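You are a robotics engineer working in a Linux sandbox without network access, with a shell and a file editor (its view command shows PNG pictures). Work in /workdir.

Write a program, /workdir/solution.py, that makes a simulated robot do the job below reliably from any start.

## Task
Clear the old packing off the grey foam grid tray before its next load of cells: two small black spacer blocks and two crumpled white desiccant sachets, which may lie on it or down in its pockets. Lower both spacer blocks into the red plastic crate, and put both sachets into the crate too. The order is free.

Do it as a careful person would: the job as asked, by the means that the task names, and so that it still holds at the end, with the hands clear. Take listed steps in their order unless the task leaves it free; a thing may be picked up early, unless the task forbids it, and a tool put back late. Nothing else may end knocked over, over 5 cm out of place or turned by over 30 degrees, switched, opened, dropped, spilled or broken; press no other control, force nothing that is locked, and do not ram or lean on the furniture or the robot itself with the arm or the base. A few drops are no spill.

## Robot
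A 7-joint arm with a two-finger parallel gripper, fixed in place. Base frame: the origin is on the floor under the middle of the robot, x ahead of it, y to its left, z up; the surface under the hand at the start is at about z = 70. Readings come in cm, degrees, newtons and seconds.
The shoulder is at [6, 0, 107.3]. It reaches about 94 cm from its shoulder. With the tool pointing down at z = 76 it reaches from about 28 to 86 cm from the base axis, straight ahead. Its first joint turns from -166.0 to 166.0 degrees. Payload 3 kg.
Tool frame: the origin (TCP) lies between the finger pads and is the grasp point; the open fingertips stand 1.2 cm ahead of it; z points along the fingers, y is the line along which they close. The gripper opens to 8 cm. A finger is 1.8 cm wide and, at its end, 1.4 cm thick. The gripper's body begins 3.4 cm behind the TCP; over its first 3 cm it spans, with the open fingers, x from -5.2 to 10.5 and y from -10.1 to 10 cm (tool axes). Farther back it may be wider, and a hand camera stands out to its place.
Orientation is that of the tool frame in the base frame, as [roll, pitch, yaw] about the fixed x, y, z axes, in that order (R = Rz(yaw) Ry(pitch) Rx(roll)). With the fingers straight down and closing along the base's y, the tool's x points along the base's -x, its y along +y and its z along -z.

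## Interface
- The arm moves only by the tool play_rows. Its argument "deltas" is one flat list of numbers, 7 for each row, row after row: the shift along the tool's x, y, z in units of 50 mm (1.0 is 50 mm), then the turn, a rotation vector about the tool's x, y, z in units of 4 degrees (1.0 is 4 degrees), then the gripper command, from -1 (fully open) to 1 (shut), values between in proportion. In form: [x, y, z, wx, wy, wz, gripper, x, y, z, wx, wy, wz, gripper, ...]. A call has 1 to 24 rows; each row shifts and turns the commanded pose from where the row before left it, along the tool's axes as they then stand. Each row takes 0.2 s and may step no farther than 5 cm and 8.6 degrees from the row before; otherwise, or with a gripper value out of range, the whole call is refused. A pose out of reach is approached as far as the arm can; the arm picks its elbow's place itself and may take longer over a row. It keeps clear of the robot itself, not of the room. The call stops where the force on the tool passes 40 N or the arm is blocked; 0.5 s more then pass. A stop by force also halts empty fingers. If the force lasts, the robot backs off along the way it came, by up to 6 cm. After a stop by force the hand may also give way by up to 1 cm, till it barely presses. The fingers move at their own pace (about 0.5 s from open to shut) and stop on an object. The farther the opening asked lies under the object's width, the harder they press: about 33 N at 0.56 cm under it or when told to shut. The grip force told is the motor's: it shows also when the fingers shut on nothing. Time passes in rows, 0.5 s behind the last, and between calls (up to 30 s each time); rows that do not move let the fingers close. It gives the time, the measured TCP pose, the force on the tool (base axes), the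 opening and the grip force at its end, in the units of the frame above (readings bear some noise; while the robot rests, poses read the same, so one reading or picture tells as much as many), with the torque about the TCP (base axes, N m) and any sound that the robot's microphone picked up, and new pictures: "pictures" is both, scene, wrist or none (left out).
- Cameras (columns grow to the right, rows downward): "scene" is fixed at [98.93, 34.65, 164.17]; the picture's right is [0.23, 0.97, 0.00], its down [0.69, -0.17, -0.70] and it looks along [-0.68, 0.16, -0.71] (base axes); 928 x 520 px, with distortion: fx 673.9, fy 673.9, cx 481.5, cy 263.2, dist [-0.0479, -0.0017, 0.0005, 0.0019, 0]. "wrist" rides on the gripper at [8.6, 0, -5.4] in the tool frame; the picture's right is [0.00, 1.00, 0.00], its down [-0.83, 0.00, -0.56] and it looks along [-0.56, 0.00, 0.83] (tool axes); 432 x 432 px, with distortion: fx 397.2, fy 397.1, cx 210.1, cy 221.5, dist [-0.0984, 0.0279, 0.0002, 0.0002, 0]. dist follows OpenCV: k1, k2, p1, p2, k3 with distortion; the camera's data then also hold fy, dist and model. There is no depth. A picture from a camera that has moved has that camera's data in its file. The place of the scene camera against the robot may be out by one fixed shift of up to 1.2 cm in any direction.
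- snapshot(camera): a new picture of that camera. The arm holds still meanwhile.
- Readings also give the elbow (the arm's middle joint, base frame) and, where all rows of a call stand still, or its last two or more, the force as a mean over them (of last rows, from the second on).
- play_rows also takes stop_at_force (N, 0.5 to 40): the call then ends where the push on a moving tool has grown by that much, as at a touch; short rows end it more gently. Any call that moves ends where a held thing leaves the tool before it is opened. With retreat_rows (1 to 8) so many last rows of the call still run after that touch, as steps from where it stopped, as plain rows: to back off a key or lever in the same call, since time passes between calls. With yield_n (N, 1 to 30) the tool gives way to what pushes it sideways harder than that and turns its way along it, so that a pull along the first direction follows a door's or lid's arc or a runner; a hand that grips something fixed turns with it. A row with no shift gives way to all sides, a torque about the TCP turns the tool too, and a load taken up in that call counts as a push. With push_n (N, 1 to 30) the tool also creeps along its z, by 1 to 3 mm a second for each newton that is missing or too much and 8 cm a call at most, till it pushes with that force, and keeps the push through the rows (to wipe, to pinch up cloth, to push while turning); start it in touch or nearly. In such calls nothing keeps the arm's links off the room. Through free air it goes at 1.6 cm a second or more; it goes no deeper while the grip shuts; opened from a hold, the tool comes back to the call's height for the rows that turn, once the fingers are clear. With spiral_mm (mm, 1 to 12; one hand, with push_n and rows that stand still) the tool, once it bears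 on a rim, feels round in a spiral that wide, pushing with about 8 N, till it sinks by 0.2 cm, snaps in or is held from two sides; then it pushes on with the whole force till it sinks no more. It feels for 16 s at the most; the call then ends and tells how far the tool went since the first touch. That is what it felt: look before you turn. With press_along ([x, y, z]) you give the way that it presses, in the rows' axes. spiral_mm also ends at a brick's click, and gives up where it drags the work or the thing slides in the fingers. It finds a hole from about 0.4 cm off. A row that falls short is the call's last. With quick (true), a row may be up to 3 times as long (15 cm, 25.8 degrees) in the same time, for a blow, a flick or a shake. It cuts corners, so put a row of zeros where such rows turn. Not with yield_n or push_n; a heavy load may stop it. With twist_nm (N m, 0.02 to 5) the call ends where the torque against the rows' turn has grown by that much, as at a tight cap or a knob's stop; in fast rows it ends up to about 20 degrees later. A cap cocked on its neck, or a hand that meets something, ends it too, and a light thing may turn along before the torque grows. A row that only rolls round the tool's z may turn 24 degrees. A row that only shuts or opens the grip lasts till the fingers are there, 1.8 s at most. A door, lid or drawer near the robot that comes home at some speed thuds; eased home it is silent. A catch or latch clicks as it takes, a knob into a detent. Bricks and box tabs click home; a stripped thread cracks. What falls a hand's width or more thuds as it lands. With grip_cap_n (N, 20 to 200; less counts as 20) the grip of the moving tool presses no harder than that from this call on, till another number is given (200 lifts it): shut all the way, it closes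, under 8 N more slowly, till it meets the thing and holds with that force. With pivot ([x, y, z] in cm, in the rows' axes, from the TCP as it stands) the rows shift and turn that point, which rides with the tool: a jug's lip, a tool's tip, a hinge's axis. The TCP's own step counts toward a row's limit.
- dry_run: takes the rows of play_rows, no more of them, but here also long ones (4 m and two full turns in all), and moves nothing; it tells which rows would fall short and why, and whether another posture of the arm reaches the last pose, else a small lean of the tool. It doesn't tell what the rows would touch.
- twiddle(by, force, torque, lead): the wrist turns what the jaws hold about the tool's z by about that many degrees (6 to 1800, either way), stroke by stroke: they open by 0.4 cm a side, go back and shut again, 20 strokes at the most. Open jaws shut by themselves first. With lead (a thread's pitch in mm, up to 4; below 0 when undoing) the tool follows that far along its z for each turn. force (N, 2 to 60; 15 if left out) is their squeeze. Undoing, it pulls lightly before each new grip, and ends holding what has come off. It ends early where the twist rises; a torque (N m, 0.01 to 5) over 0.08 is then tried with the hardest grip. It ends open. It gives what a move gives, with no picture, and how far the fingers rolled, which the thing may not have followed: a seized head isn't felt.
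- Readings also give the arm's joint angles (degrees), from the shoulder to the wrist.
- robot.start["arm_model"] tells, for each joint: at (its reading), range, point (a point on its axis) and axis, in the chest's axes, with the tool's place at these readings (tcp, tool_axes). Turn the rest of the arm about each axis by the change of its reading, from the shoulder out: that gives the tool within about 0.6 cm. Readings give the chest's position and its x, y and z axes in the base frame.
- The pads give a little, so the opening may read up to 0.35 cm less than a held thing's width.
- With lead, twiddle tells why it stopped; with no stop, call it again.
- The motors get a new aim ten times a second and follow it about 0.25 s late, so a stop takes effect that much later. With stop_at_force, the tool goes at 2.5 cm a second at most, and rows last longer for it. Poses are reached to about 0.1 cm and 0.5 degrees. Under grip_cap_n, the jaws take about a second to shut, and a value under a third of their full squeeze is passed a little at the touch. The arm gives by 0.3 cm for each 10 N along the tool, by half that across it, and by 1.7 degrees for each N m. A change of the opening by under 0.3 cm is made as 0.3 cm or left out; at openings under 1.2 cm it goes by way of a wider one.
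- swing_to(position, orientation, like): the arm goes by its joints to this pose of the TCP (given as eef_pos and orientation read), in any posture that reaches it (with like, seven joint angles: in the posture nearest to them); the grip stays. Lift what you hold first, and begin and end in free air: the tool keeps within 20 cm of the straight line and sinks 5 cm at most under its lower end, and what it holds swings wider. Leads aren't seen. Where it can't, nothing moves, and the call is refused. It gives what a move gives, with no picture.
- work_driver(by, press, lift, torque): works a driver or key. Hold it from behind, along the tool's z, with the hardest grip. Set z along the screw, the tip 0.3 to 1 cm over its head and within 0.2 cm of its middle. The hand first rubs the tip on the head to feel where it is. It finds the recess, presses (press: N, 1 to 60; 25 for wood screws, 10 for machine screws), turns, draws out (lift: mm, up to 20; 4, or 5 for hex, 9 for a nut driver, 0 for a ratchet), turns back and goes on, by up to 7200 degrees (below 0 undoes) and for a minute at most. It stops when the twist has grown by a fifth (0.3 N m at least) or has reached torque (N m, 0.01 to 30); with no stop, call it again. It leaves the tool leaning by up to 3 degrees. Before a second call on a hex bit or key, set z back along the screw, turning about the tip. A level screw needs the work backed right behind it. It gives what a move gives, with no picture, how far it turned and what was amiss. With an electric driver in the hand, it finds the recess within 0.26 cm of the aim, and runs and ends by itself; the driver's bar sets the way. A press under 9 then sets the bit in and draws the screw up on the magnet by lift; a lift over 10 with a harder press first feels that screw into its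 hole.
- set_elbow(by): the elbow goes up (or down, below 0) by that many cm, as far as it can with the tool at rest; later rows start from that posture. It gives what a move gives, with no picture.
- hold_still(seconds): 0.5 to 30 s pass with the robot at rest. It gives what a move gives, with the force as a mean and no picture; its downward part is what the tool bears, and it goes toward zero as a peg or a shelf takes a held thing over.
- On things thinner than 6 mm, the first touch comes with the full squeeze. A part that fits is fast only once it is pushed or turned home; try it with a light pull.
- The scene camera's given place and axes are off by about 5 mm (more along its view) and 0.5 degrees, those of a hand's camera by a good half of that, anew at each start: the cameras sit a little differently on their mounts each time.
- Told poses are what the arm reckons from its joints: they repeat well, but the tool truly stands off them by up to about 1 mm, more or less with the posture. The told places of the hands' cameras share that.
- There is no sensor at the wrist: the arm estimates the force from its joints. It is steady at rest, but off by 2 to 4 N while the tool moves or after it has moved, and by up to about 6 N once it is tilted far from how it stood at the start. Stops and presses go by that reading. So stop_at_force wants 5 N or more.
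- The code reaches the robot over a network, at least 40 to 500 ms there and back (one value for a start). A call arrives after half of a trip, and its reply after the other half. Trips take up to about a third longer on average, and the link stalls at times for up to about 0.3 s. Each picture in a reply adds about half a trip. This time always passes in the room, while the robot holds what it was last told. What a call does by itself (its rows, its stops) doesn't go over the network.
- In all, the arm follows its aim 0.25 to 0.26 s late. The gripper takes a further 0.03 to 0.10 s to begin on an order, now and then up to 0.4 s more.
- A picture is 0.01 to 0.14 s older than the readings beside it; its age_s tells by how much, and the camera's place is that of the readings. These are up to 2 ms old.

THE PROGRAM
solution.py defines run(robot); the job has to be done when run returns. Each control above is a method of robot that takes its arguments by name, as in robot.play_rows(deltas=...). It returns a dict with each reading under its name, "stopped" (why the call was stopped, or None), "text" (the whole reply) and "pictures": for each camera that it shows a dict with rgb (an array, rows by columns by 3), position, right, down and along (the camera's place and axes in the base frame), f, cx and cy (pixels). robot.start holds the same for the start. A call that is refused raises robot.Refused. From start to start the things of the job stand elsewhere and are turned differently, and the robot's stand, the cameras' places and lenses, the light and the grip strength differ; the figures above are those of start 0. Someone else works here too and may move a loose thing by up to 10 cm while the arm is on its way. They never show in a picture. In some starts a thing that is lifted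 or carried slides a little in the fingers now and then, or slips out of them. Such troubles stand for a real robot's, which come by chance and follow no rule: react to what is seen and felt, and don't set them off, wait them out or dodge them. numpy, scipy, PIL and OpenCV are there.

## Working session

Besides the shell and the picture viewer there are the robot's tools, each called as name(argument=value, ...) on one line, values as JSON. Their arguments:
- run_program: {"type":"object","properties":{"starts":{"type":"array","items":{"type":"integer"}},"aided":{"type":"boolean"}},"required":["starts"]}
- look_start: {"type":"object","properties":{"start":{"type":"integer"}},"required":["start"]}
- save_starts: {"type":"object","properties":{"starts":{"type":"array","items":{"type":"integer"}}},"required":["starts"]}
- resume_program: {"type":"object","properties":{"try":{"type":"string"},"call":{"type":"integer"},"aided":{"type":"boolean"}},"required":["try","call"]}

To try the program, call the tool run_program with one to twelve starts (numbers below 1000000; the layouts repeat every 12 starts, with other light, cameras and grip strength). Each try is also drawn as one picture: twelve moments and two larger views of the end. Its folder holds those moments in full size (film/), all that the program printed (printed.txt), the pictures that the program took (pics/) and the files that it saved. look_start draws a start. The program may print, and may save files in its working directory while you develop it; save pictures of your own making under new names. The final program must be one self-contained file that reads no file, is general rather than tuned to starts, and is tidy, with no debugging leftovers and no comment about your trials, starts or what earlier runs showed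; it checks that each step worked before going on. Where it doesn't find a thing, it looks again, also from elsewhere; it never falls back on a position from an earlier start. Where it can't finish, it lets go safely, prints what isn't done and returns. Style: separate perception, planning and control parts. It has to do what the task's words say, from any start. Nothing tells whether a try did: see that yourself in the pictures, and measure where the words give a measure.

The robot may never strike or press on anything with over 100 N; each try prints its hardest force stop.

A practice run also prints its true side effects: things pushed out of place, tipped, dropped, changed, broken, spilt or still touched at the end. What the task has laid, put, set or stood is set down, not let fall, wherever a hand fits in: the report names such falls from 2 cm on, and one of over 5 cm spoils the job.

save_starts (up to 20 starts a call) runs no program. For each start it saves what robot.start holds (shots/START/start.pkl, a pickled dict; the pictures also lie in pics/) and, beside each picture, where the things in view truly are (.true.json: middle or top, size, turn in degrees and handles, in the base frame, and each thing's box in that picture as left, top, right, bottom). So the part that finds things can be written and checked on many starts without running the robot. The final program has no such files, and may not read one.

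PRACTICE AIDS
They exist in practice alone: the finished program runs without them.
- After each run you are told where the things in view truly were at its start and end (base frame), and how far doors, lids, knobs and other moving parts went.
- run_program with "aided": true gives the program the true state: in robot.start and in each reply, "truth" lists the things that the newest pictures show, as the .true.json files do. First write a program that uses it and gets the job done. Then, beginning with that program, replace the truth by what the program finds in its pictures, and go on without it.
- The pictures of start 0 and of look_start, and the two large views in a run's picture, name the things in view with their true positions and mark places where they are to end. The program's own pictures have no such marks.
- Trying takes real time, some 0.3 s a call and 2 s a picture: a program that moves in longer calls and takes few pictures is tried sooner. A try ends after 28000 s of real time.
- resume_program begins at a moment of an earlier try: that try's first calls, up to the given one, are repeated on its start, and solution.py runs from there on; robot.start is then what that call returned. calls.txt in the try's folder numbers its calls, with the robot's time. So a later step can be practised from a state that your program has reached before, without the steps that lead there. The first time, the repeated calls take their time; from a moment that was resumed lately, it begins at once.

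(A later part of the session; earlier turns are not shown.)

```bash
cd /workdir; cat dev/parts/13_things.py dev/parts/14_site.py dev/parts/20_kin.py
```

```text
@dataclass(frozen=True, eq=False)
class Block(Frame):
    """A block at rest: its size along the frame's axes and upward, and the level under it."""
    size: tuple
    base: float
    score: float = 0.0
    kind = "block"

    @property
    def top(self):
        return self.base + self.size[2]

    @property
    def points(self):
        ticks = [np.linspace(-side / 2, side / 2, int(side / 0.25) + 1) for side in self.size[:2]]
        return at_height(self.world(combinations(*ticks)), self.top)

    def underside(self, points):
        return at_height(points[:, :2], self.base)

    def still_shown(self, view, tray):
        match = sharpen_block([view], tray, self)
        return match.score > 0.42 and distance(match.centre, self.centre) < 0.4


@dataclass(frozen=True, eq=False)
class Sachet(Frame):
    """A sachet: its long direction, the points seen on it, their colours and the ground under its middle."""
    points: np.ndarray
    colours: np.ndarray
    ground: float
    kind = "sachet"

    @property
    def top(self):
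        return float(np.percentile(self.points[:, 2], 99))

    @property
    def base(self):
        """The lowest that its hidden underside can be, as it may stand in a slot."""
        return max(self.top - SACHET_LENGTH, self.ground - SLOT_DEPTH)

    def underside(self, points):
        """The hidden side under some of its points, taken to bulge where the seen side does."""
        return at_height(points[:, :2], np.minimum(self.base + 0.55 * np.maximum(self.top - points[:, 2], 0), points[:, 2]))

    def print_match(self, view):
        """How well the print on the side that faces the view lies where it was seen before."""
        near_side = view.shows(self.points) & ((self.points - [*self.centre, self.top - 6]) @ view.axes[:, 2] < 0)
        if near_side.sum() < 100:
            return 1.0
        points, before = self.points[near_side][:20000], self.colours[near_side][:20000]
        now = view.sample(points[None], cv2.GaussianBlur(view.rgb, (0, 0), 2.0))[0]
        return np.corrcoef(blueness(before), blueness(now))[0, 1]

    def still_shown(self, view, tray):
        return self.print_match(view) > 0.2


def blueness(colours):
    return np.log((colours[:, 2] + 5.0) / (colours[:, 0] + 5.0))


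def visible(view, tray, points):
    """Which points the view shows, allowing for the walls of the pockets."""
    rise = (tray.top - points[..., 2:]) / (view.position[2] - points[..., 2:])
    exits = points + (view.position - points) * rise
    over_pocket = tray.in_pocket(exits, -0.1) & np.all(tray.pocket_index(exits) == tray.pocket_index(points), axis=-1)
    return view.shows(points) & ((rise[..., 0] <= 0) | over_pocket)


def outline_scores(views, tray, block, radius, yaws, cell):
    """For each yaw, the places tried around a block and how much each looks like its top."""
    count = int((radius + 4.5) / cell)
    ticks = cell * np.arange(-count, count + 1)
    grid = np.stack(np.meshgrid(ticks, ticks), axis=-1)
    near = np.linalg.norm(grid, axis=-1) <= radius
    plan = at_height(block.centre + grid, block.top)
    flats = []
    for view in views:
        colours = view.sample(plan, cv2.GaussianBlur(view.rgb.astype(np.float32), (0, 0), 0.7))
        shade = np.log(colours.mean(axis=2) / view.brightness() + 0.06)
        shown = ndimage.minimum_filter(visible(view, tray, plan), 2 * round(0.15 / cell) + 1)
        flats.append(np.dstack([shade, shown, is_red(colours)]).astype(np.float32))

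    def average(values, shown, across, along):
        box = tuple(2 * int(length / cell / 2) + 1 for length in (across, along))
        share = cv2.blur(shown, box)
        return cv2.blur(values * shown, box) / np.maximum(share, 1e-3), share

    def edges(shade, shown, width, length):
        slope = ndimage.gaussian_filter1d(average(shade, shown, 0, 1.0)[0], max(0.6, 0.07 / cell), axis=1, order=1)
        strength = np.abs(slope) / cell
        edge, share = average(strength / (strength + 0.25), shown, 0, 0.9 * length)
        edge = 0.4 + (edge - 0.4) * np.minimum(2 * share, 1)
        shift = round((width / 2 - 0.04) / cell)
        return np.roll(edge, shift, axis=1) * np.roll(edge, -shift, axis=1)

    width, length = block.size[:2]
    for yaw in yaws:
        turn = cv2.getRotationMatrix2D((count, count), float(yaw), 1.0)
        total = 0.0
        for flat in flats:
            shade, shown, red = cv2.split(cv2.warpAffine(flat, turn, flat.shape[:2]))
            mean, share = average(shade, shown, width - 0.9, length - 0.9)
            rough = np.sqrt(np.abs(average(shade * shade, shown, width - 0.9, length - 0.9)[0] - mean * mean))
            outline = np.abs(edges(shade, shown, width, length) * edges(shade.T, shown.T, length, width).T) ** 0.25
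            total += (outline - np.maximum(rough - 0.05, 0) - 2 * np.maximum(mean + 0.15, 0)
                      - average(red, shown, width - 0.9, length - 0.9)[0] - np.maximum(0.4 - share, 0))
        yield yaw, Frame(block.centre, yaw).world(grid[near]), total[near] / len(flats)


def sharpen_block(views, tray, block):
    """The best match for a block's top close to where it is thought to be."""
    for cell, radius, turns in ((0.1, 0.5, np.arange(-6, 7, 2.0)), (0.04, 0.2, np.arange(-1.5, 1.6, 0.75))):
        block = max((replace(block, centre=places[scores.argmax()], yaw=yaw, score=float(scores.max()))
                     for yaw, places, scores in outline_scores(views, tray, block, radius, block.yaw + turns, cell)),
                    key=lambda match: match.score)
    return block


def side_brightness(views, tray, block):
    """How bright the block's visible sides are against the picture; a real block's are nearly black."""
    values = []
    for axis, sign in combinations((0, 1), (-1, 1)):
        normal = np.eye(2)[int(axis)] * sign
        spots = combinations(np.linspace(-0.35, 0.35, 9), np.linspace(0.25, 0.75, 5))
        points = at_height(block.world((normal / 2 + spots[:, :1] * normal[::-1]) * block.size[:2]),
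                           block.base + spots[:, 1] * block.size[2])[None]
        for view in views:
            eye = view.position - points.mean(axis=(0, 1))
            if block.local(view.position) @ normal - block.size[int(axis)] / 2 > 0.15 * np.linalg.norm(eye):
                values.extend(view.sample(points, view.grey())[visible(view, tray, points)] / view.brightness())
    return np.percentile(values, 70) if len(values) > 15 else 0.4


def block_candidates(views, tray, guess, radius, rests, count=12):
    """The places and yaws around a guess that look most like its top, a little apart from each other."""
    rows = [np.zeros((0, 4))]
    for yaw, places, scores in outline_scores(views, tray, guess, radius, range(0, 180, 9), 0.2):
        good = np.flatnonzero(scores > 0.33)
        corners = Frame(np.zeros(2), yaw).world(combinations((-0.5, 0.5), (-0.5, 0.5)) * guess.size[:2])
        good = good[rests(places[good], places[good, None] + corners)]
        rows.append(np.column_stack([at_height(places[good], yaw), scores[good]]))
    rows, peaks = np.vstack(rows), []
    while len(rows) and len(peaks) < count:
        best = rows[rows[:, 3].argmax()]
        peaks.append(replace(guess, centre=best[:2], yaw=best[2], score=best[3]))
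        rows = rows[distance(rows, best) > 1.5]
    return peaks


def block_doubt(cloud, tray, block):
    """What speaks against a block: bright sides, another height measured on its top, or standing on end."""
    face = replace(block, size=(block.size[0] - 0.8, block.size[1] - 0.8, block.size[2])).points
    bright = max(side_brightness(cloud.views, tray, block) - 0.35, 0)
    uneven = max(np.mean(np.abs(cloud.rise(face)) > 1.2) - 0.2, 0)
    return 0.5 * bright + 0.35 * uneven + 0.1 * (block.size[2] == max(BLOCK))


def find_blocks(cloud, tray, centre, radius, supports):
    """Blocks around a place. Supports are pairs of a level and a test of where a thing can rest on it."""
    width, length, height = BLOCK
    matches = []
    for base, rests in supports:
        for size in ((width, length, height), (height, length, width), (height, width, length)):
            for peak in block_candidates(cloud.views, tray, Block(centre, 0, size, base), radius, rests):
                if peak.score - block_doubt(cloud, tray, peak) > 0.3:
                    match = sharpen_block(cloud.views, tray, peak)
                    matches.append(replace(match, score=match.score - block_doubt(cloud, tray, match)))
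    return [block for block in best_apart(matches, 5.0)
            if block.score > 0.52 and distance(block.centre, [0, 0]) > ROBOT_RADIUS + 8.0]


def best_apart(blocks, spacing):
    kept = []
    for block in sorted(blocks, key=lambda block: -block.score):
        if all(distance(block.centre, other.centre) > spacing for other in kept):
            kept.append(block)
    return kept


def find_sachets(cloud, ground, top):
    """Pale lumps, printed or bright, that stand proud of the ground, a function that gives its height."""
    points, colours = cloud.points[cloud.valid], cloud.colours[cloud.valid]
    shade = colours.mean(axis=1) / cloud.views[0].brightness()
    raised = (~is_red(colours) & (shade > 0.35) & (points[:, 2] > ground(points) + 0.9) & (points[:, 2] < top + 13.5)
              & (distance(points, [0, 0]) > ROBOT_RADIUS))
    if raised.sum() < 200:
        return []
    points, colours, shade, cell = points[raised], colours[raised], shade[raised], 0.4
    cells = tuple(((points[:, :2] - points[:, :2].min(axis=0)) / cell + 4).astype(int).T)
    counts = np.zeros([index.max() + 5 for index in cells])
    np.add.at(counts, cells, 1)
    solid = ndimage.binary_opening(ndimage.binary_closing(counts >= 3, iterations=2), iterations=2)
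    labels, count = ndimage.label(solid)
    sachets = []
    for label in range(1, count + 1):
        mine = ndimage.binary_dilation(labels == label, iterations=2)[cells]
        area = np.sum(labels == label) * cell ** 2
        paleness, flat = np.median(shade[mine]), np.mean(np.abs(points[mine, 2] - top) < 0.5)
        paper, ink = np.percentile(blueness(colours[mine]), (30, 95))
        white = abs(paper) < 0.35 and (paleness > 0.55 if ink - paper > 0.08 else paleness > 0.9 and flat < 0.15)
        if white and 18 < area < 220:
            spread = np.cov(np.argwhere(labels == label).T)
            frame = Frame(np.zeros(2), float(bearing(np.linalg.eigh(spread)[1][:, 1])))
            middle = np.percentile(frame.local(points[mine]), (2, 98), axis=0).mean(axis=0)
            under = ground(frame.world(middle + combinations((-2.0, 0, 2.0), (-1.2, 1.2)))).min()
            sachets.append(Sachet(frame.world(middle), frame.yaw, points[mine], colours[mine], float(under)))
    return sachets


class Site:
    """What the pictures have shown of the work place so far."""

    def __init__(self):
        self.tray = None
        self.crate = None
        self.rims = np.zeros((0, 3))
        self.things = []
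        self.clutter = np.zeros((0, 3))
        self.spots = combinations(*[np.arange(-100.0, 101.0, 4.0)] * 2)
        self.near_foam = np.zeros(len(self.spots), bool)
        self.searched = np.zeros(len(self.spots), bool)

    @property
    def highest(self):
        """The height of the crate's rim, which stands above everything else."""
        return TABLE_HEIGHT + TRAY_THICKNESS + CRATE_HEIGHT if self.crate is None else self.crate.rim

    def ground(self, points, tray_margin=0.0, crate_margin=0.0):
        """The height of the tray and the crate, with their walls thickened by the margins."""
        if self.tray is None or self.crate is None:
            return np.full(points.shape[:-1], self.highest)
        crate = np.where(self.crate.holds(points, crate_margin), self.crate.floor, self.crate.rim)
        return np.where(self.crate.covers(points, crate_margin), crate, self.tray.height(points, tray_margin))

    def in_sight(self, eyes, places):
        """Whether the crate leaves the line from an eye to a place free."""
        if self.crate is None:
            return np.ones(np.broadcast(eyes, places).shape[:-1], bool)
        line = places + np.linspace(0, 1, 60).reshape(-1, 1, 1) * (eyes - places)
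        return ~np.any(self.crate.covers(line) & ~self.crate.holds(line) & (line[..., 2] < self.crate.rim), axis=0)

    def loose(self):
        return [thing for thing in self.things if not self.crate.holds(thing.centre)]

    def stored(self, kind):
        return [thing for thing in self.things if thing.kind == kind and self.crate.holds(thing.centre)]

    def supports(self):
        """The levels that a block can rest on, each with a test of its middle and its corners."""
        tray, crate = self.tray, self.crate
        return [(tray.top - POCKET_DEPTH, lambda middle, corners: tray.in_pocket(middle, 1.0)
                 & tray.in_pocket(corners, -0.4).all(axis=1) & ~crate.covers(middle)),
                (tray.top, lambda middle, corners: ~tray.in_pocket(middle, 0.3) & ~crate.covers(corners, -1.5).any(axis=1)),
                (crate.floor, lambda middle, corners: crate.holds(corners, -1.0).all(axis=1))]

    def refine_tray(self, views, around):
        """Fit the tray to all the rims seen so far, with those in these views."""
        rims = find_rims(self.tray, views, around)
        self.rims = np.vstack([self.rims, rims[~self.crate.covers(rims, 4.0)]])
        self.tray = fit_tray(self.tray, self.rims)

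    def take_in(self, cloud, target, radius):
        """Bring the things, the clutter and the searched ground around a place up to date with a cloud."""
        def examined(places):
            places = at_height(np.reshape(places, (-1, 2)), self.tray.top + 2.0)
            seen = [view.shows(places, border=30) & self.in_sight(view.position, places) for view in cloud.views]
            return np.all(seen, axis=0) & (distance(places, target) < radius)

        if not self.crate.covers(target):
            self.refine_tray(cloud.views, target)
        blocks = find_blocks(cloud, self.tray, target[:2], radius, self.supports())
        sachets = find_sachets(cloud, lambda points: self.ground(points, 0.6, 0.6), self.tray.top)
        things = [thing for thing in blocks + sachets if examined(thing.centre)[0]]
        for thing in [old for old in self.things if not examined(old.centre)[0]] + self.stored("block") + sachets:
            if not any(other.kind == thing.kind and distance(other.centre, thing.centre) < 6.0 for other in things):
                things.append(thing)
        stacked = [block for block in self.stored("block") if block.base > self.crate.floor + 1.5]
        self.things = things + [block for block in stacked if block not in things]

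        points = cloud.points[cloud.valid]
        foam = points[np.abs(points[:, 2] - self.tray.top) < 0.5][::20]
        self.near_foam |= KDTree(foam[:, :2]).query(self.spots, k=[5])[0][:, 0] < 10.0
        self.searched |= examined(self.spots) | (distance(self.spots, target) < 6.0)

        self.clutter = self.clutter[~examined(self.clutter[:, :2]) & (cloud.rise(self.clutter) > -2.0)]
        self._add_clutter(points)

    def _add_clutter(self, points):
        """Note whatever else of some size stands up from the tray."""
        raised = (points[:, 2] > self.tray.top + 1.5) & (points[:, 2] < self.highest + 3.0)
        cells, counts = np.unique(np.round(points[raised & ~self.crate.covers(points, 3.0)]), axis=0, return_counts=True)
        clutter = np.unique(np.vstack([self.clutter, cells[counts > 20]]), axis=0)
        for thing in self.things:
            clutter = clutter[distance(clutter, thing.centre) > 9.0]
        self.clutter = clutter[KDTree(clutter).query_ball_point(clutter, 3.0, return_length=True) >= 10]

    def forget_search(self, place, radius):
        self.searched &= distance(self.spots, place) > radius

    def next_place(self, around, shoulder):
        """Where to look so as to cover the most unsearched ground near a place, or None."""
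        spots = self.spots[self.near_foam & ~self.searched & ~self.crate.covers(self.spots)
                           & (np.abs(distance(self.spots, shoulder) - 56.0) < 32.0)]
        if len(spots) == 0:
            return None
        gains = np.maximum(1 - (distance(spots[:, None], spots) / 20.0) ** 2, 0) @ np.exp(-distance(spots, around) / 20.0)
        return at_height(spots[gains.argmax()], self.tray.top)


# ======================================================================================== planning

class Kinematics:
    """The arm's chain, to foresee its reach, its joint limits and the place of its wrist."""

    SHORTEST_REACH = 22.5
    LONGEST_REACH = 71.3
    WRIST_BEHIND = 20.7
    WRIST_ASIDE = 8.8

    def __init__(self, start):
        model, chest = start["arm_model"], np.array(start["chest axes"])
        self.at = np.array(model["at"])
        self.limits = np.array(model["range"]) + [4.0, -4.0]
        self.points = np.array(model["point"]) @ chest + start["chest position"]
        self.axes = np.array(model["axis"]) @ chest
        self.tcp = np.array(model["tcp"]) @ chest + start["chest position"]
        self.tool = tool_axes(reading_to_pose(start, 0.0))
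        self.shoulder = self.points[1]

    def chain(self, joints):
        """Points on the joints' axes, those axes, the TCP and the tool's axes."""
        steps = Rotation.from_rotvec(self.axes * np.radians(joints - self.at)[:, None]).as_matrix()
        turn, shift, points, axes = np.eye(3), np.zeros(3), [], []
        for point, axis, step in zip(self.points, self.axes, steps):
            points.append(turn @ point + shift)
            axes.append(turn @ axis)
            turn = turn @ step
            shift = points[-1] - turn @ point
        return np.array(points), np.array(axes), turn @ self.tcp + shift, turn @ self.tool

    def wrist(self, poses):
        """The wrist's centre and its axis, to the left, with the elbow up."""
        fingers = tool_axes(poses)[..., 2]
        flange = poses[..., :3] - self.WRIST_BEHIND * fingers
        left = np.cross(flange - self.shoulder, fingers)
        left /= np.linalg.norm(left, axis=-1, keepdims=True)
        return flange + self.WRIST_ASIDE * np.cross(left, fingers), left

    def overreach(self, poses):
        """How far the wrist would be beyond the arm's longest reach or, below zero, inside its shortest."""
        reach = np.linalg.norm(self.wrist(poses)[0] - self.shoulder, axis=-1)
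        return reach - np.clip(reach, self.SHORTEST_REACH, self.LONGEST_REACH)

    def within_reach(self, poses):
        return self.overreach(poses) == 0

    def drawn_into_reach(self, poses):
        """The poses, shifted toward the shoulder or away from it where they are out of reach."""
        poses = np.array(poses, float)
        for _ in range(6):
            poses[:, :2] -= self.overreach(poses)[:, None] * heading(bearing(poses[:, :2] - self.shoulder[:2]))
        return poses

    def unwind(self, poses):
        """The same poses with the azimuth that keeps the last joint nearest its middle."""
        poses = np.array(poses, float)
        middle = bearing(poses[..., :2] - self.shoulder[:2]) - self.limits[6].mean()
        poses[..., 3] = middle + wrap(poses[..., 3] - middle)
        return poses

    def posture(self, pose):
        """The joint angles for a pose with the elbow up, or None where they are out of range."""
        toward, tool = float(bearing(pose[:2] - self.shoulder[:2])), tool_axes(pose)
        joints = np.array([toward, 10.0, 0.0, 100.0, 0.0, 70.0, toward - pose[3]])
        for _ in range(30):
            points, axes, tcp, turn = self.chain(joints)
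            error = np.r_[pose[:3] - tcp, 30.0 * Rotation.from_matrix(tool @ turn.T).as_rotvec()]
            if np.linalg.norm(error) < 0.1:
                return joints if np.all((self.limits[:, 0] < joints) & (joints < self.limits[:, 1])) else None
            jacobian = np.vstack([np.cross(axes, tcp - points).T, 30.0 * axes.T]) * (np.arange(7) != 2)
            step = np.degrees(jacobian.T @ np.linalg.solve(jacobian @ jacobian.T + 4.0 * np.eye(6), error))
            joints = joints + step * min(1.0, 25.0 / np.abs(step).max())
        return None

    def wrist_points(self, poses):
        """Points under the wrist and its fork."""
        centre, left = self.wrist(poses)
        rings = [at_height(size * heading(np.arange(0, 360, 30)), -np.sqrt(1 - size ** 2)) for size in (0.35, 0.7, 0.95)]
        return np.concatenate([(centre + aside * left)[:, None] + radius * np.vstack(rings)
                               for aside, radius in ((0.0, 5.4), (4.5, 5.3), (9.0, 5.2))], axis=1)
```

```bash
cd /workdir; cat dev/parts/21_plan.py dev/parts/30_arm.py
```

```text
OVERTRAVEL = {"block": 0.5, "sachet": 1.5}
CARRY_HEADROOM = {"block": 3.0, "sachet": 5.0}
SWING_HEADROOM = 6.0
HAND_ROOM = 19.0
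CRAMPED = 12.0
CRATE_SLIDE = 2.0
MOST_CRATE_SHIFT = 4.5


def box_points(x, y, *levels):
    return combinations(*[np.linspace(low, high, int(np.ceil((high - low) / 2.0)) + 1) for low, high in (x, y)], levels)


HAND_BODY = np.vstack([
    box_points((-2.0, 2.0), (-10.2, 10.2), -3.5),
    box_points((-3.2, 3.2), (-10.2, 10.2), -5.5),
    box_points((-5.2, -3.2), (-4.0, 4.0), -4.4, -8.3),
    box_points((7.5, 11.1), (-2.5, 2.5), -4.9, -8.5),
    box_points((4.0, 6.0), (-2.0, 2.0), -8.5),
    box_points((-4.4, 4.4), (-3.0, 3.0), -10.0, -15.5),
    box_points((-2.0, 2.0), (-8.8, 8.8), -13.0)])


@dataclass(frozen=True, eq=False)
class Load:
    """What the hand holds: its kind, points on it in the tool's axes and the fingers' width on it."""
    kind: str
    shape: np.ndarray
    width: float

    @classmethod
    def of(cls, thing, pose, width):
        _, keep = np.unique(np.round(thing.points[:, :2] / 1.2), axis=0, return_index=True)
        top = thing.points[keep]
        return cls(thing.kind, (np.vstack([top, thing.underside(top)]) - pose[:3]) @ tool_axes(pose), width)


def hand_shape(opening, load=None):
    """Points on the hand and its load, in the tool's axes, for one opening or an array of them."""
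    x, side, z = combinations((-1.0, 1.0), (-1, 1), [FINGER_TIP, FINGER_TIP, *np.linspace(-0.75, -2.75, 9)]).T
    thickness = np.interp(z, (-2.75, -0.75), (2.6, FINGER_THICKNESS)) * (np.arange(len(z)) % 11 > 0)
    y = side * (np.asarray(opening, float)[..., None] / 2 + thickness)
    fingers = np.stack(np.broadcast_arrays(x, y, z), axis=-1)
    body = HAND_BODY if load is None else np.vstack([HAND_BODY, load.shape])
    return np.concatenate([fingers, np.broadcast_to(body, fingers.shape[:-2] + body.shape)], axis=-2)


class Obstacles:
    """The heights that the hand has to keep above, with a margin round them."""

    CELL, HALF = 0.5, 260

    def __init__(self, site, things, margin=0.0):
        self.site, self.margin = site, margin
        points = np.vstack([site.clutter, *[thing.points for thing in things]])
        heights = np.zeros((2 * self.HALF,) * 2, np.float32)
        np.maximum.at(heights, self._cells(points), points[:, 2])
        size = 2 * round((0.8 + margin) / self.CELL) + 1
        self.heights = cv2.dilate(heights, cv2.getStructuringElement(cv2.MORPH_ELLIPSE, (size, size)))

    def _cells(self, points):
        cells = np.clip(np.round(points[..., :2] / self.CELL) + self.HALF, 0, 2 * self.HALF - 1).astype(int)
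        return cells[..., 0], cells[..., 1]

    def height(self, points):
        ground = self.site.ground(points, 0.05 + self.margin, 0.8 + self.margin)
        return np.maximum(ground, self.heights[self._cells(points)])

    def lowest(self, poses, shape):
        """The height of the TCP at which a shape, lowered at each pose, would first touch."""
        points = placed(shape, poses)
        return poses[:, 2] + (self.height(points) - points[..., 2]).max(axis=1)


@dataclass(frozen=True, eq=False)
class Plan:
    """A way through free air to above a goal, the joint angles there, and a stroke to make from the goal."""
    route: list
    posture: np.ndarray
    goal: np.ndarray
    opening: float
    stroke: np.ndarray


def block_grasps(block, obstacles):
    """Poses that take a block by two opposite faces, their openings and their costs."""
    axis, flip, skew, shift, slide, lean, slack = combinations(
        (0, 1), (0, 180), (-22, -14, -7, 0, 7, 14, 22), (-0.25, 0, 0.25), (-1.2, -0.6, 0, 0.6, 1.2),
        (-16, -8, 0, 8, 16), (0.9, 2.4)).T
    span, face = (np.take(block.size, index.astype(int)) for index in (axis, 1 - axis))
    slope = np.tan(np.radians(np.abs(skew)))
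    needed = span * np.hypot(1, slope) + 2 * FINGER_HALF_WIDTH * slope + 2 * np.abs(shift)
    openings = np.minimum(needed + slack, FULL_OPENING)
    spare = (openings - needed) / 2
    square = block.yaw + 90 * (1 - axis) + flip
    places = block.centre + slide[:, None] * heading(square) + shift[:, None] * heading(square + skew + 90)
    poses = np.column_stack([at_height(places, 0.0), square + skew, lean, 0 * lean])
    lowest = np.maximum(*(obstacles.lowest(poses, hand_shape(width)) for width in (openings, span)))
    poses[:, 2] = np.maximum(lowest + 0.3, block.top - 2.8)
    overlap = block.top - poses[:, 2] + FINGER_TIP
    costs = (4 * np.maximum(2.3 - overlap, 0) + np.abs(skew) / 6 + 1.2 * np.abs(slide) + np.abs(lean) / 6
             + 3 * np.maximum(0.8 - spare, 0) + np.abs(shift))
    fit = (overlap > 1.0) & (spare > 0.2) & (np.abs(slide) + span / 2 * slope < face / 2 - 0.2)
    return poses[fit], openings[fit], costs[fit]


def sachet_grasps(sachet, obstacles):
    """Poses that take a sachet across its middle, where it is widest, their openings and their costs."""
    poses, costs = [], []
    for turn, slide in combinations(range(0, 360, 15), (-2.4, -1.2, 0, 1.2, 2.4)):
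        frame = Frame(sachet.centre, sachet.yaw + turn)
        along, across = frame.local(sachet.points).T
        between = (np.abs(along - slide) < 1.5) & (sachet.points[:, 2] > sachet.top - 6.5)
        if between.sum() > 20:
            low, high = np.percentile(across[between], (1, 99))
            waist = np.percentile(sachet.points[between, 2], 98) - SACHET_THICKNESS / 2
            for lean in (-16, -8, 0, 8, 16):
                poses.append([*frame.world([slide, (low + high) / 2]), waist, frame.yaw, lean, 0.0])
                costs.append(2 * max(high - low - 7.0, 0) + abs(wrap(turn, 180)) / 15 + 0.8 * slide ** 2 + abs(lean) / 8)
    poses = np.reshape(poses, (-1, 6))
    lowest = np.maximum(*(obstacles.lowest(poses, hand_shape(width)) for width in (FULL_OPENING, 4.0)))
    raised = np.maximum(lowest + 0.2 - poses[:, 2], 0)
    poses[:, 2] += raised
    fit = poses[:, 2] < sachet.top
    return poses[fit], np.full(fit.sum(), FULL_OPENING), (np.array(costs) + 1.5 * raised)[fit]


class Planner:
    """Chooses poses to look, grasp, drag and set down, and the ways to them, from where the arm stands."""

    def __init__(self, site, kinematics, arm):
        self.site, self.kinematics, self.arm = site, kinematics, arm

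    def _route(self, goal, load, around):
        """Waypoints up and round the shoulder to above a goal. A load is turned only once it is over the crate."""
        pose, axis = self.arm.pose, self.kinematics.shoulder[:2]
        count = 2 + int(distance(pose, goal) / 3.5)
        arc, first = np.linspace(pose, goal, count), bearing(pose[:2] - axis)
        swept = np.linspace(0, wrap(bearing(goal[:2] - axis) - first), count)
        arc[:, :2] = axis + np.linspace(distance(pose, axis), distance(goal, axis), count)[:, None] * heading(first + swept)
        if load is not None:
            turning = np.r_[False, self.site.crate.holds(arc[1:-1], 4.0), True]
            arc[:, 3:] = pose[3:] + np.outer(np.cumsum(turning) / turning.sum(), goal[3:] - pose[3:] - [swept[-1], 0, 0])
            arc[:, 3] += swept
        arc, shape = subdivide(arc, 3.8, 7.0), hand_shape(FULL_OPENING, load)
        level = max(around.lowest(arc, shape).max(), self.site.highest - (tool_axes(arc)[:, 2] @ shape.T).min())
        end = goal + UP * max(level + (SWING_HEADROOM if load is None else 1.8) - goal[2], 0)
        arc[:, 2] = np.maximum(arc[:, 2], level + (SWING_HEADROOM if load is None else CARRY_HEADROOM[load.kind]))
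        return list(self.kinematics.drawn_into_reach([*arc, end]))

    def _cheapest(self, poses, costs, openings=FULL_OPENING, load=None, strokes=0.0):
        """The plan for the cheapest of the poses that the arm can get to, or None."""
        if len(poses) == 0:
            return None
        poses = self.kinematics.unwind(poses)
        costs = costs + np.abs(poses[:, 3] - self.arm.pose[3]) / 180
        openings, strokes = np.broadcast_to(openings, len(poses)), np.broadcast_to(strokes, poses.shape)
        wrists = self.kinematics.wrist_points(poses - UP * (OVERTRAVEL[load.kind] if load else 0.0))
        fit = np.all(wrists[..., 2] > Obstacles(self.site, self.site.things).height(wrists) + 0.3, axis=1)
        fit &= self.kinematics.within_reach(poses) & self.kinematics.within_reach(poses + strokes)
        order, around = np.argsort(costs), Obstacles(self.site, self.site.things, 2.0)
        for k in order[fit[order]][:400]:
            route = self._route(poses[k], load, around)
            if distance(route[-1], poses[k]) < 1.2:
                above, below = (self.kinematics.posture(pose) for pose in (route[-1], poses[k]))
                if above is not None and below is not None and np.abs(above - below).max() < 60:
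                    return Plan(route, above, poses[k], float(openings[k]), strokes[k])
        return None

    def view(self, target, range_, azimuth=None, slant=10.0, base=0.0):
        """A plan to look at a target; the goal is the left end of a stereo base."""
        turns, slants = combinations(range(-180, 180, 15), range(0, 50, 5)).T
        azimuths = turns + (self.arm.pose[3] if azimuth is None else azimuth)
        sight = at_height(heading(azimuths) * np.sin(np.radians(slants))[:, None], -np.cos(np.radians(slants)))
        eyes = target - range_ * sight
        angles = np.column_stack([azimuths, slants - CAMERA_SLANT, 0 * slants])
        left, right = (pose_with(CAMERA_PLACE + [0, side * base / 2, 0], eyes, angles) for side in (1, -1))
        around = Obstacles(self.site, self.site.things, 3.0)
        fit = self.site.in_sight(eyes, target[None]) & self.kinematics.within_reach(right)
        for poses in (left, right):
            fit &= around.lowest(poses, hand_shape(FULL_OPENING)) + 2.5 < poses[:, 2]
        costs = (np.abs(slants - slant) / 8 + (azimuth is not None) * np.abs(turns) / 45
                 + 0.3 * np.maximum(38 - distance(left, self.kinematics.shoulder), 0))
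        return self._cheapest(left[fit], costs[fit])

    def grasp(self, thing, tried):
        """A plan to grasp a thing, if possible otherwise than in the poses already tried."""
        others = [other for other in self.site.things if other is not thing]
        sample = block_grasps if thing.kind == "block" else sachet_grasps
        roomy, tight = (sample(thing, Obstacles(self.site, others, margin)) for margin in (0.25, 0.0))
        poses, openings = (np.concatenate([roomy[k], tight[k]]) for k in (0, 1))
        costs = np.r_[roomy[2], tight[2] + 0.8]
        costs += np.abs(wrap(poses[:, 3] - bearing(thing.centre - self.site.crate.centre))) / 120
        for pose in tried:
            costs += 2.5 * np.exp(-(wrap(poses[:, 3] - pose[3]) / 25) ** 2 - (distance(poses, pose) / 1.5) ** 2)
        return self._cheapest(poses, costs, openings)

    def drag(self, block):
        """A plan to press a corner of the shut fingers on a block in a pocket and draw it to where there is room."""
        tray, crate = self.site.tray, self.site.crate
        way = tray.world(tray.pocket_index(block.centre) * POCKET_PITCH) - block.centre
        if crate.covers(block.centre, CRAMPED):
            way += 2.0 * crate.facing(block.centre)
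        if block.top > tray.top or np.linalg.norm(way) < 1.0:
            return None
        turn, lean, roll, u, v, stretch = combinations(
            range(0, 360, 90), (-12, -5, 5, 12), (-6, 6), (-1, 0, 1), np.linspace(-1, 1, 7), (0.6, 0.9, 1.2)).T
        corners = at_height(np.sign(np.column_stack([lean, -roll])) * [FINGER_HALF_WIDTH, FINGER_THICKNESS], FINGER_TIP)
        places = block.world(np.column_stack([u, v]) * (np.array(block.size[:2]) / 2 - 0.8))
        poses = pose_with(corners, at_height(places, block.top), np.column_stack([tray.yaw + turn, lean, roll]))
        strokes = np.outer(stretch, np.r_[way, 0, 0, 0, 0])
        others = Obstacles(self.site, [other for other in self.site.things if other is not block], 0.15)
        lowest = np.max([others.lowest(poses + part * strokes, hand_shape(0.0)) for part in (0, 0.5, 1)], axis=0)
        ahead, aside = Frame(block.centre, float(bearing(way))).local(places).T
        costs = 0.5 * ahead + np.abs(aside) + np.abs(lean) / 8 - 5.0 * stretch
        fit = lowest < poses[:, 2] - 0.3
        return self._cheapest(poses[fit], costs[fit], 0.0, strokes=strokes[fit])

    def crate_slide(self, way):
        """A plan to take the crate by the middle of a wall that lies across a way, and to slide it that way."""
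        crate = self.site.crate
        normal = crate.facing(crate.centre + 50 * way)
        rims = crate.world(np.outer((-1, 1), crate.local(crate.centre + normal)) * (CRATE_OUTER + CRATE_INNER) / 4)
        poses = np.array([[*rim, crate.rim - 1.5, bearing(normal) + turn, 0, 0] for rim in rims for turn in (-90, 90)])
        return self._cheapest(poses, distance(poses, self.kinematics.shoulder), strokes=np.r_[way, 0, 0, 0, 0])

    def crate_poses(self, load, most_lean, extra):
        """Poses, over a grid and some extra places, in which the hand and its load fit between the crate's walls."""
        crate, poses = self.site.crate, []
        for turn, lean in combinations(range(0, 360, 90), np.linspace(-most_lean, most_lean, 9)):
            axes = tool_axes([0, 0, 0, turn, lean, 0])
            points = hand_shape(FULL_OPENING, load) @ axes.T
            inside = points[points[:, 2] < CRATE_HEIGHT + min((load.shape @ axes[2]).min() + 1.0, -2.0), :2]
            low, high = 1.05 - CRATE_INNER / 2 - inside.min(axis=0), CRATE_INNER / 2 - 1.05 - inside.max(axis=0)
            if np.all(low < high):
                grid = combinations(np.linspace(low[0], high[0], 9), np.linspace(low[1], high[1], 13))
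                places = crate.world(np.vstack([grid, *[np.clip(crate.local(place), low, high) for place in extra]]))
                poses += [[*place, crate.floor + 5.0, crate.yaw + turn, lean, 0.0] for place in places]
        poses = np.reshape(poses, (-1, 6))
        return poses[self.kinematics.within_reach(poses)]

    def set_down(self, load, avoid, block_to_come=False):
        """A plan to stand a load in the crate, on free floor if there is any, away from places to avoid."""
        crate, block, blocks = self.site.crate, load.kind == "block", self.site.stored("block")
        poses = self.crate_poses(load, 12 if block else 24, [other.centre for other in blocks])
        if len(poses) == 0:
            return None
        stored = blocks + self.site.stored("sachet")
        on_floor, on_blocks, on_all = (Obstacles(self.site, things, 0.2).lowest(poses, load.shape)
                                       for things in ([], blocks, stored))
        poses[:, 2] = on_blocks if block else on_all
        hand = Obstacles(self.site, stored, 0.2).lowest(poses, hand_shape(FULL_OPENING))
        pressed = np.maximum(hand + (0.5 if block else 1.0), on_all) - poses[:, 2]
        apart = np.min([distance(poses, thing.centre) for thing in stored] + [np.full(len(poses), 14.0)], axis=0)
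        costs = ((poses[:, 2] - on_floor) * (8.0 if block else 1.5) + pressed * (8.0 if block else 1.0)
                 + np.abs(poses[:, 4]) * (0.4 if block else 0.12) - 0.2 * distance(poses, crate.centre) - 0.2 * apart)
        costs += 3.0 * self.kinematics.overreach(poses + UP * (crate.rim + 4.0 - poses[:, 2:3]))
        for other in blocks if block else []:
            costs -= 10.0 * (distance(poses, other.centre) < 0.8)
        for place, radius in avoid:
            costs += 15.0 * np.maximum(1 - (distance(poses, place) / radius) ** 2, 0)
        if block_to_come:
            costs += 60.0 * self.in_way_of_block(poses, load)
        fit = poses[:, 2] < crate.rim - 2.0
        return self._cheapest(poses[fit], costs[fit], load=load)

    def in_way_of_block(self, poses, load):
        """The share of a load, left at each pose, that would lie where the hand has to go with the next block."""
        block = Load.of(Block(np.zeros(2), 0.0, BLOCK, 0.4 - BLOCK[2]), np.zeros(6), BLOCK[1])
        plan = self.set_down(block, [])
        if plan is None:
            return 0.0
        needed = KDTree(placed(hand_shape(FULL_OPENING, block), plan.goal)[:, :2])
        gaps = needed.query(placed(load.shape[::3], poses)[..., :2])[0]
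        return np.maximum(1 - gaps / 3.0, 0).mean(axis=1)

    def deepest(self, pose):
        """The pose under this one at which the hand or the wrist would all but touch the empty crate."""
        empty = Obstacles(self.site, [])
        points = np.vstack([placed(hand_shape(FULL_OPENING), pose), self.kinematics.wrist_points(pose[None])[0]])
        return pose - UP * ((points[:, 2] - empty.height(points)).min() - 0.3)


# ========================================================================================= control

class Arm:
    """Moves the hand along paths of poses and keeps the latest readings."""

    FELL_SHORT = "the arm fell short"

    def __init__(self, robot):
        self.robot = robot
        self.opening = FULL_OPENING
        self._read(robot.start, 0.0)

    def _read(self, reply, azimuth):
        self.pose = reading_to_pose(reply, azimuth)
        self.width = reply["grip_width"]
        self.stopped = reply["stopped"]

    def _play(self, rows, azimuth, **options):
        deltas = [float(value) for row in rows for value in row]
        self._read(self.robot.play_rows(deltas=deltas, **options), azimuth)
        return not self.stopped

    def move(self, *waypoints, step=4.0, **options):
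        """Go through the waypoints; False where the motion was stopped."""
        path = subdivide([self.pose, *waypoints], step, 7.5)
        axes = tool_axes(path)
        shifts = np.einsum("nji,nj->ni", axes[:-1], np.diff(path[:, :3], axis=0))
        turns = Rotation.from_matrix(axes[:-1].transpose(0, 2, 1) @ axes[1:]).as_rotvec(degrees=True)
        rows = np.column_stack([shifts / 5, turns / 4, np.full(len(shifts), 1 - self.opening / 4)])
        for first in range(0, len(rows), 24):
            part = path[first:first + 25]
            if self._play(rows[first:first + 24], part[:, 3].mean(), **options) and not self.is_at(part[-1], 1.5):
                self.stopped = self.FELL_SHORT
            if self.stopped:
                return False
        return True

    def travel(self, route, posture):
        """Go to a route's end by the joints, which puts the elbow up again, or else along the route."""
        for _ in range(4):
            if self.move(route[0]) or self.stopped != self.FELL_SHORT:
                break
        if self.stopped:
            return False
        goal = route[-1]
        orientation = Rotation.from_matrix(tool_axes(goal)).as_euler("xyz", degrees=True)
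        try:
            reply = self.robot.swing_to(position=goal[:3].tolist(), orientation=orientation.tolist(), like=posture.tolist())
        except self.robot.Refused:
            return self.move(*route)
        self._read(reply, goal[3])
        return not self.stopped

    def is_at(self, pose, tolerance=0.4):
        return np.linalg.norm(self.pose[:3] - pose[:3]) < tolerance and np.abs(self.pose - pose)[3:].max() < 3

    def set_opening(self, opening, ramp=1):
        """Open or close the fingers, over so many rows."""
        openings = np.r_[np.linspace(min(self.opening, FULL_OPENING), opening, ramp + 1)[1:], opening, opening]
        self.opening = opening
        return self._play([[0, 0, 0, 0, 0, 0, 1 - width / 4] for width in openings], self.pose[3])

    def picture(self, camera="wrist"):
        return self.robot.snapshot(camera=camera)["pictures"][camera]
```

```bash
cd /workdir; cat dev/parts/31_job.py
```

```text
class Setback(Exception):
    """A step did not work; the job goes on from what the next pictures show."""


class Job:
    """Finds the packing, brings it to the crate piece by piece and checks every step."""

    MOST_STEPS = 90
    MOST_TRIES = 7
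    MOST_CHANCE_SLIPS = 3

    def __init__(self, robot):
        self.start = robot.start
        self.arm = Arm(robot)
        self.site = Site()
        self.kinematics = Kinematics(robot.start)
        self.planner = Planner(self.site, self.kinematics, self.arm)
        self.mount_error = np.zeros(6)
        self.scene_crate = None
        self.load = None
        self.grasp_opening = FULL_OPENING
        self.done = dict.fromkeys(WANTED, 0)
        self.tries = []
        self.slips = 0
        self.crate_shift = np.zeros(2)
        self.refused_places = []
        self.search_centre = self.kinematics.shoulder
        self.second_azimuth = None

    # ---- moving and looking

    def go(self, *waypoints, **options):
        if not self.arm.move(*waypoints, **options):
            raise Setback(f"a move was stopped: {self.arm.stopped}")

    def go_above(self, plan):
        if not self.arm.travel(plan.route, plan.posture):
            raise Setback(f"a move was stopped: {self.arm.stopped}")

    def wrist_view(self):
        return View.of(self.arm.picture()).remounted(self.mount_error)

    def aim(self, target, range_, **wishes):
        plan = self.planner.view(target, range_, **wishes) or self.planner.view(target, range_ + 10, **wishes)
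        if plan is not None:
            self.go_above(plan)
            if not self.arm.is_at(plan.goal):
                self.go(plan.goal)
        return plan is not None

    def scan(self, target, range_, **wishes):
        """The cloud from two pictures of a target, or None where the camera cannot get there."""
        base = 1.5 + range_ / 10
        if not self.aim(target, range_, base=base, **wishes):
            return None
        left = self.wrist_view()
        self.go(self.arm.pose + np.r_[base * tool_axes(self.arm.pose)[:, 1], 0, 0, 0])
        right = self.wrist_view()
        return stereo(left, right) if distance(left.position, right.position) > base / 2 else None

    def examine(self, target, range_, radius, **wishes):
        cloud = self.scan(target, range_, **wishes)
        if cloud is not None:
            self.site.take_in(cloud, target, radius)
        return cloud is not None

    # ---- getting to know the place

    def get_bearings(self):
        """Find the tray and the crate, and learn how the hand camera sits on its mount."""
        site, level, axis = self.site, TABLE_HEIGHT + TRAY_THICKNESS, self.kinematics.shoulder[:2]
        scene = View.of(self.start["pictures"]["scene"])
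        site.crate = fit_crate([scene], level, in_hand=False)
        toward = (self.arm.pose[:2] if site.crate is None else site.crate.centre) - axis
        for turn in (0, -25, 25, -50, 50, -75, 75):
            target = at_height(axis + np.clip(np.linalg.norm(toward) - 30, 40, 60) * heading(bearing(toward) + turn), level)
            cloud = self.scan(target, 44.0, azimuth=bearing(toward) + turn)
            if cloud is not None:
                scene = View.of(self.arm.picture("scene")) if site.crate is None else scene
                site.crate = site.crate or fit_crate([scene], level, in_hand=False) or fit_crate(cloud.views, level)
                site.tray = find_tray(cloud) if site.crate else None
                if site.tray is not None:
                    break
        else:
            raise Setback("the tray and the crate were not found")
        site.take_in(cloud, target, 20.0)
        self.calibrate_camera(cloud, target)
        views = [view.remounted(self.mount_error) for view in cloud.views]
        self.measure_crate(views)
        self.scene_crate = fit_crate([scene], site.tray.top, site.crate, in_hand=False)
        site.take_in(stereo(*views), target, 20.0)

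    def calibrate_camera(self, cloud, target):
        tray, views = self.site.tray, []
        for turn, slant, range_ in ((0, 5, 27), (-80, 25, 28), (0, 40, 30), (80, 30, 28)):
            if self.aim(target, range_, azimuth=bearing(target - self.kinematics.shoulder) + turn, slant=slant):
                views.append(self.wrist_view())
        found = calibrate(views + list(cloud.views), tray, target)
        if found is not None:
            self.mount_error, self.site.tray, self.site.rims = found[0], replace(tray, top=found[1]), np.zeros((0, 3))
            self.site.refine_tray([view.remounted(self.mount_error) for view in views + list(cloud.views)], target)

    def measure_crate(self, views=()):
        """Fit the crate to pictures of its two nearest corners."""
        crate, views = self.site.crate, list(views)
        corners = crate.world(combinations((-0.3, 0.3), (-0.3, 0.3)) * CRATE_OUTER)
        for corner in corners[np.argsort(distance(corners, self.kinematics.shoulder))[:2]]:
            if self.aim(at_height(corner, crate.rim + 0.1), 36.0, slant=20.0):
                views.append(self.wrist_view())
        self.site.crate = fit_crate(views, self.site.tray.top, crate) or crate

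    def crate_has_moved(self):
        moved = self.scene_crate and moved_crate(View.of(self.arm.picture("scene")), self.scene_crate)
        if moved:
            self.site.crate = self.scene_crate = moved
        return bool(moved)

    def search(self):
        """Look at one more part of the tray, and then at all of it again from nearer and from another side."""
        target = self.site.next_place(self.search_centre, self.kinematics.shoulder)
        if target is None:
            if self.second_azimuth is not None:
                return False
            self.second_azimuth = self.arm.pose[3] + 90
            self.site.forget_search(self.search_centre, np.inf)
        elif not self.examine(target, 42.0 if self.second_azimuth is None else 33.0, 21.0, azimuth=self.second_azimuth):
            self.site.searched |= distance(self.site.spots, target) < 10.0
        return True

    def search_near(self, place):
        self.search_centre, self.second_azimuth = place, None
        self.site.forget_search(place, 35.0)

    def look_in_crate(self, place, **wishes):
        crate = self.site.crate
        target = at_height(crate.world(np.clip(crate.local(place), [-5, -8], [5, 8])), crate.floor + 2.0)
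        self.examine(target, 40.0, 24.0, slant=5.0, **wishes)

    def arrived_in_crate(self, kind, place):
        """Look whether the crate holds something of this kind that it did not hold before."""
        before = KDTree(np.vstack([np.zeros((1, 2)), *[thing.points[:, :2] for thing in self.site.stored(kind)]]))
        for target, turn in ((place, 0), (self.site.crate.centre, 90), (2 * self.site.crate.centre - place, 90)):
            self.look_in_crate(target, azimuth=self.arm.pose[3] + turn if turn else None)
            for thing in self.site.stored(kind):
                new = thing.points[before.query(thing.points[:, :2])[0] > 1.5]
                if len(np.unique(np.round(new[:, :2]), axis=0)) > 15:
                    return True
        return False

    # ---- picking up

    def tries_on(self, thing):
        return [pose for centre, pose in self.tries if distance(centre, thing.centre) < 1.2]

    def choose(self):
        """The next thing to fetch: the blocks first, unless one gives trouble and a sachet may be in its way."""
        waiting = [thing for thing in self.site.loose()
                   if thing.kind in self.missing() and len(self.tries_on(thing)) < self.MOST_TRIES]
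        by_blocks = [thing for thing in waiting if any(
            other.kind == "block" and distance(other.centre, thing.centre) < HAND_ROOM
            and (other is thing or len(self.tries_on(other)) >= 2) for other in waiting)]
        return min(by_blocks or waiting, default=None, key=lambda thing: (
            len(self.tries_on(thing)) // 2, thing.kind != "block", distance(thing.centre, self.arm.pose)))

    def inspect(self, thing):
        """The thing as a close look shows it now."""
        wish = self.site.tray.yaw + 90 * (thing.kind == "sachet" or len(self.tries_on(thing)) % 4 in (1, 2))
        wish = self.arm.pose[3] + wrap(wish - self.arm.pose[3], 180)
        if not self.examine(at_height(thing.centre, thing.top - 2.0), 26.0, 11.0, azimuth=wish, slant=12.0):
            self.tries.append((thing.centre, None))
            raise Setback(f"no close look at a {thing.kind}")
        near = [other for other in self.site.loose() if other.kind == thing.kind and distance(other.centre, thing.centre) < 11.0]
        if not near:
            self.tries.append((thing.centre, None))
            self.search_near(thing.centre)
            raise Setback(f"a {thing.kind} is not where it was seen")
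        return min(near, key=lambda other: distance(other.centre, thing.centre))

    def pick_up(self, thing):
        thing = self.inspect(thing)
        tried = [pose for pose in self.tries_on(thing) if pose is not None]
        plan = self.planner.grasp(thing, tried)
        if thing.kind == "block" and (plan is None or len(tried) >= 2) and self.drag(thing):
            return
        if thing.kind == "block" and plan is None and self.make_room(thing):
            return
        if plan is None:
            self.tries += [(thing.centre, None)] * 2
            raise Setback(f"no room to grasp a {thing.kind}")
        self.tries.append((thing.centre, plan.goal))
        self.grasp_opening = plan.opening
        hover = max(thing.top, self.site.tray.top) + FINGER_TIP + 0.9 - plan.goal[2]
        self.go_above(plan)
        self.go(plan.goal + UP * hover, step=2.0)
        if not tried and not thing.still_shown(self.wrist_view(), self.site.tray):
            raise Setback(f"a {thing.kind} was moved")
        if plan.opening < FULL_OPENING:
            self.arm.set_opening(plan.opening)
        block = thing.kind == "block"
        if self.arm.move(plan.goal + UP * 0.7, step=0.3 if block else 0.4, stop_at_force=7 if block else 9):
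            self.arm.move(plan.goal, step=0.1 if block else 0.2, stop_at_force=7 if block else 9)
        if not self.arm.is_at(plan.goal, 0.45 if block else 1.5):
            raise Setback(f"the fingers did not get round a {thing.kind}")
        if not self.arm.set_opening(0.0, ramp=2 if block else 10):
            self.arm.set_opening(0.0)
        if not (np.abs(np.array(thing.size[:2]) - self.arm.width).min() < 0.5 if block else self.arm.width > 1.0):
            raise Setback(f"the fingers shut to {self.arm.width} cm on a {thing.kind}")
        self.load = Load.of(thing, self.arm.pose, self.arm.width)
        self.site.things.remove(thing)
        self.tries = [(centre, pose) for centre, pose in self.tries
                      if pose is not None or distance(centre, thing.centre) > HAND_ROOM]
        self.refused_places = []
        if self.site.crate.covers(thing.centre, CRAMPED):
            self.lift_from_under_rim()

    def lift_from_under_rim(self):
        """Lift the load out of its pocket and away from the crate, whose rim overhangs."""
        out = self.arm.pose + UP * (POCKET_DEPTH + 0.5)
        self.carry(out, out + np.r_[3.0 * self.site.crate.facing(out), 2.0, 0, 0, 0], step=2.0)

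    def drag(self, block):
        """Draw a block along its pocket to where the fingers fit round it."""
        plan = self.planner.drag(block)
        if plan is None:
            return False
        self.tries.append((block.centre, None))
        self.go_above(plan)
        self.arm.set_opening(0.0)
        self.go(plan.goal + UP * (self.site.tray.top - block.top + 1.0), step=2.0)
        self.go(plan.goal + UP * 0.6, step=0.4, stop_at_force=7)
        self.arm.move(plan.goal - UP * 0.8, step=0.08, stop_at_force=5)
        self.arm.move(self.arm.pose - UP * 0.35, step=0.06)
        self.arm.move(self.arm.pose + plan.stroke, step=0.5, stop_at_force=20)
        self.withdraw()
        return True

    def make_room(self, block):
        """Slide the crate a little way off a block that has fallen right beside it."""
        crate = self.site.crate
        way = -CRATE_SLIDE * crate.facing(block.centre)
        shift = self.crate_shift + way
        if not (crate.covers(block.centre, CRAMPED) and np.linalg.norm(shift) < MOST_CRATE_SHIFT and self.slide_crate(way)):
            return False
        self.crate_shift = shift
        return True

    def put_crate_back(self):
        way, self.crate_shift = -self.crate_shift, np.zeros(2)
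        self.slide_crate(way)

    def slide_crate(self, way):
        crate, plan = self.site.crate, self.planner.crate_slide(way)
        if plan is None:
            return False
        self.grasp_opening = FULL_OPENING
        self.go_above(plan)
        self.go(plan.goal, step=1.0, stop_at_force=10)
        self.arm.set_opening(0.0, ramp=10)
        self.arm.move(self.arm.pose + plan.stroke, step=0.2)
        self.site.crate = replace(crate, centre=crate.centre + (self.arm.pose - plan.goal)[:2])
        self.let_go()
        self.measure_crate()
        self.scene_crate = fit_crate([View.of(self.arm.picture("scene"))], crate.base, self.site.crate, in_hand=False)
        self.look_in_crate(crate.centre)
        return True

    # ---- setting down

    def carry(self, *waypoints, **options):
        """Move with the load; False where the motion was stopped with the load still held."""
        arrived = self.arm.move(*waypoints, **options)
        if not arrived and "left the tool" in self.arm.stopped:
            self.arm.set_opening(0.0)
        if self.arm.width < (self.load.width - 0.7 if self.load.kind == "block" else 0.4):
            kind, place, self.load = self.load.kind, self.arm.pose[:2], None
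            self.slips += 1
            if self.slips <= self.MOST_CHANCE_SLIPS:
                self.tries.pop()
            self.withdraw()
            self.account_for(kind, place, self.site.crate.covers(place, 8.0))
            raise Setback(f"a {kind} slipped out of the fingers")
        return arrived

    def account_for(self, kind, place, maybe_in_crate):
        if maybe_in_crate and self.arrived_in_crate(kind, place):
            self.done[kind] += 1
        else:
            self.search_near(place)

    def set_down(self):
        kind = self.load.kind
        plan = self.planner.set_down(self.load, self.refused_places, kind == "sachet" and "block" in self.missing())
        if plan is None:
            self.put_back()
            raise Setback(f"no place in the crate can be reached with a {kind}")
        if not (self.carry(plan.route[0]) and self.carry(*plan.route[1:])):
            if not self.arm.stopped:
                self.load = replace(self.load, shape=self.load.shape + [0, 0, 2.5])
                raise Setback(f"a {kind} slid in the fingers")
            self.refused_places.append((plan.goal, 12.0))
            raise Setback(f"a carry was stopped: {self.arm.stopped}")
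        if self.crate_has_moved():
            self.measure_crate()
            self.look_in_crate(self.site.crate.centre)
            raise Setback("the crate was moved")
        self.lower(plan.goal)
        self.let_go()
        if kind == "block":
            self.done[kind] += 1
            if not self.arrived_in_crate(kind, plan.goal[:2]):
                self.site.things.append(Block(plan.goal[:2], plan.goal[3], BLOCK, plan.goal[2] - BLOCK[2] + 0.4))
        else:
            self.account_for(kind, plan.goal[:2], True)

    def lower(self, goal):
        """Lower the load until it bears, nudging a sachet aside if need be."""
        early, step = (1.6, 0.2) if self.load.kind == "block" else (3.5, 0.3)
        if self.carry(goal + UP * early, step=1.0, stop_at_force=16):
            self.carry(self.planner.deepest(goal), step=step, stop_at_force=6)
        if self.arm.pose[2] - goal[2] > min(early + 0.3 + len(self.refused_places), 4.5):
            self.refused_places.append((goal, 6.0))
            raise Setback(f"a {self.load.kind} was held up above the crate's floor")

    def put_back(self):
        """Stand the load on whatever is under it and let go."""
        floor = self.site.tray.top - POCKET_DEPTH + FINGER_TIP
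        self.arm.move(self.arm.pose + UP * (floor - self.arm.pose[2]), step=0.3, stop_at_force=6)
        self.let_go()

    def let_go(self):
        self.arm.set_opening(FULL_OPENING, ramp=4)
        self.load = None
        self.withdraw()

    def withdraw(self):
        """Rise straight up until the hand is free, with open fingers unless they hold a load."""
        if self.load is None and self.arm.opening < self.grasp_opening and self.arm.width > 0.4:
            self.arm.set_opening(self.grasp_opening, ramp=3)
        shape = hand_shape(FULL_OPENING, self.load)
        free = Obstacles(self.site, self.site.things, 2.0).lowest(self.arm.pose[None], shape)[0] + 2.0
        if self.site.crate is not None and self.site.crate.covers(self.arm.pose):
            free = max(free, self.site.crate.rim + 3.0)
        if free > self.arm.pose[2]:
            self.arm.move(self.arm.pose + UP * (free - self.arm.pose[2]), step=2.5)
        if self.load is None and self.arm.opening < FULL_OPENING:
            self.arm.set_opening(FULL_OPENING)

    # ---- the whole job

    def missing(self):
        return {kind: count - self.done[kind] for kind, count in WANTED.items() if self.done[kind] < count}

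    def step(self):
        """Do the next thing that is needed; False when there is nothing left to do."""
        if self.site.tray is None:
            self.get_bearings()
        elif self.load is not None:
            self.set_down()
        elif np.linalg.norm(self.crate_shift) > 1.0 and "block" not in self.missing():
            self.put_crate_back()
        else:
            loose = [thing.kind for thing in self.site.loose()]
            if any(loose.count(kind) < count for kind, count in self.missing().items()) and self.search():
                return True
            thing = self.choose()
            if thing is None:
                return False
            self.pick_up(thing)
        return True

    def clear_tray(self, refused):
        for _ in range(self.MOST_STEPS):
            try:
                if not self.step():
                    break
            except (Setback, refused) as setback:
                print(f"Setback: {setback}")
                self.withdraw()
        if self.load is not None:
            self.put_back()
        for kind, count in self.missing().items():
            print(f"Not done: {count} {kind}(s) not seen in the crate.")
        if not self.missing():
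            print("Done: both spacer blocks and both sachets are in the crate.")


def run(robot):
    Job(robot).clear_tray(robot.Refused)
```

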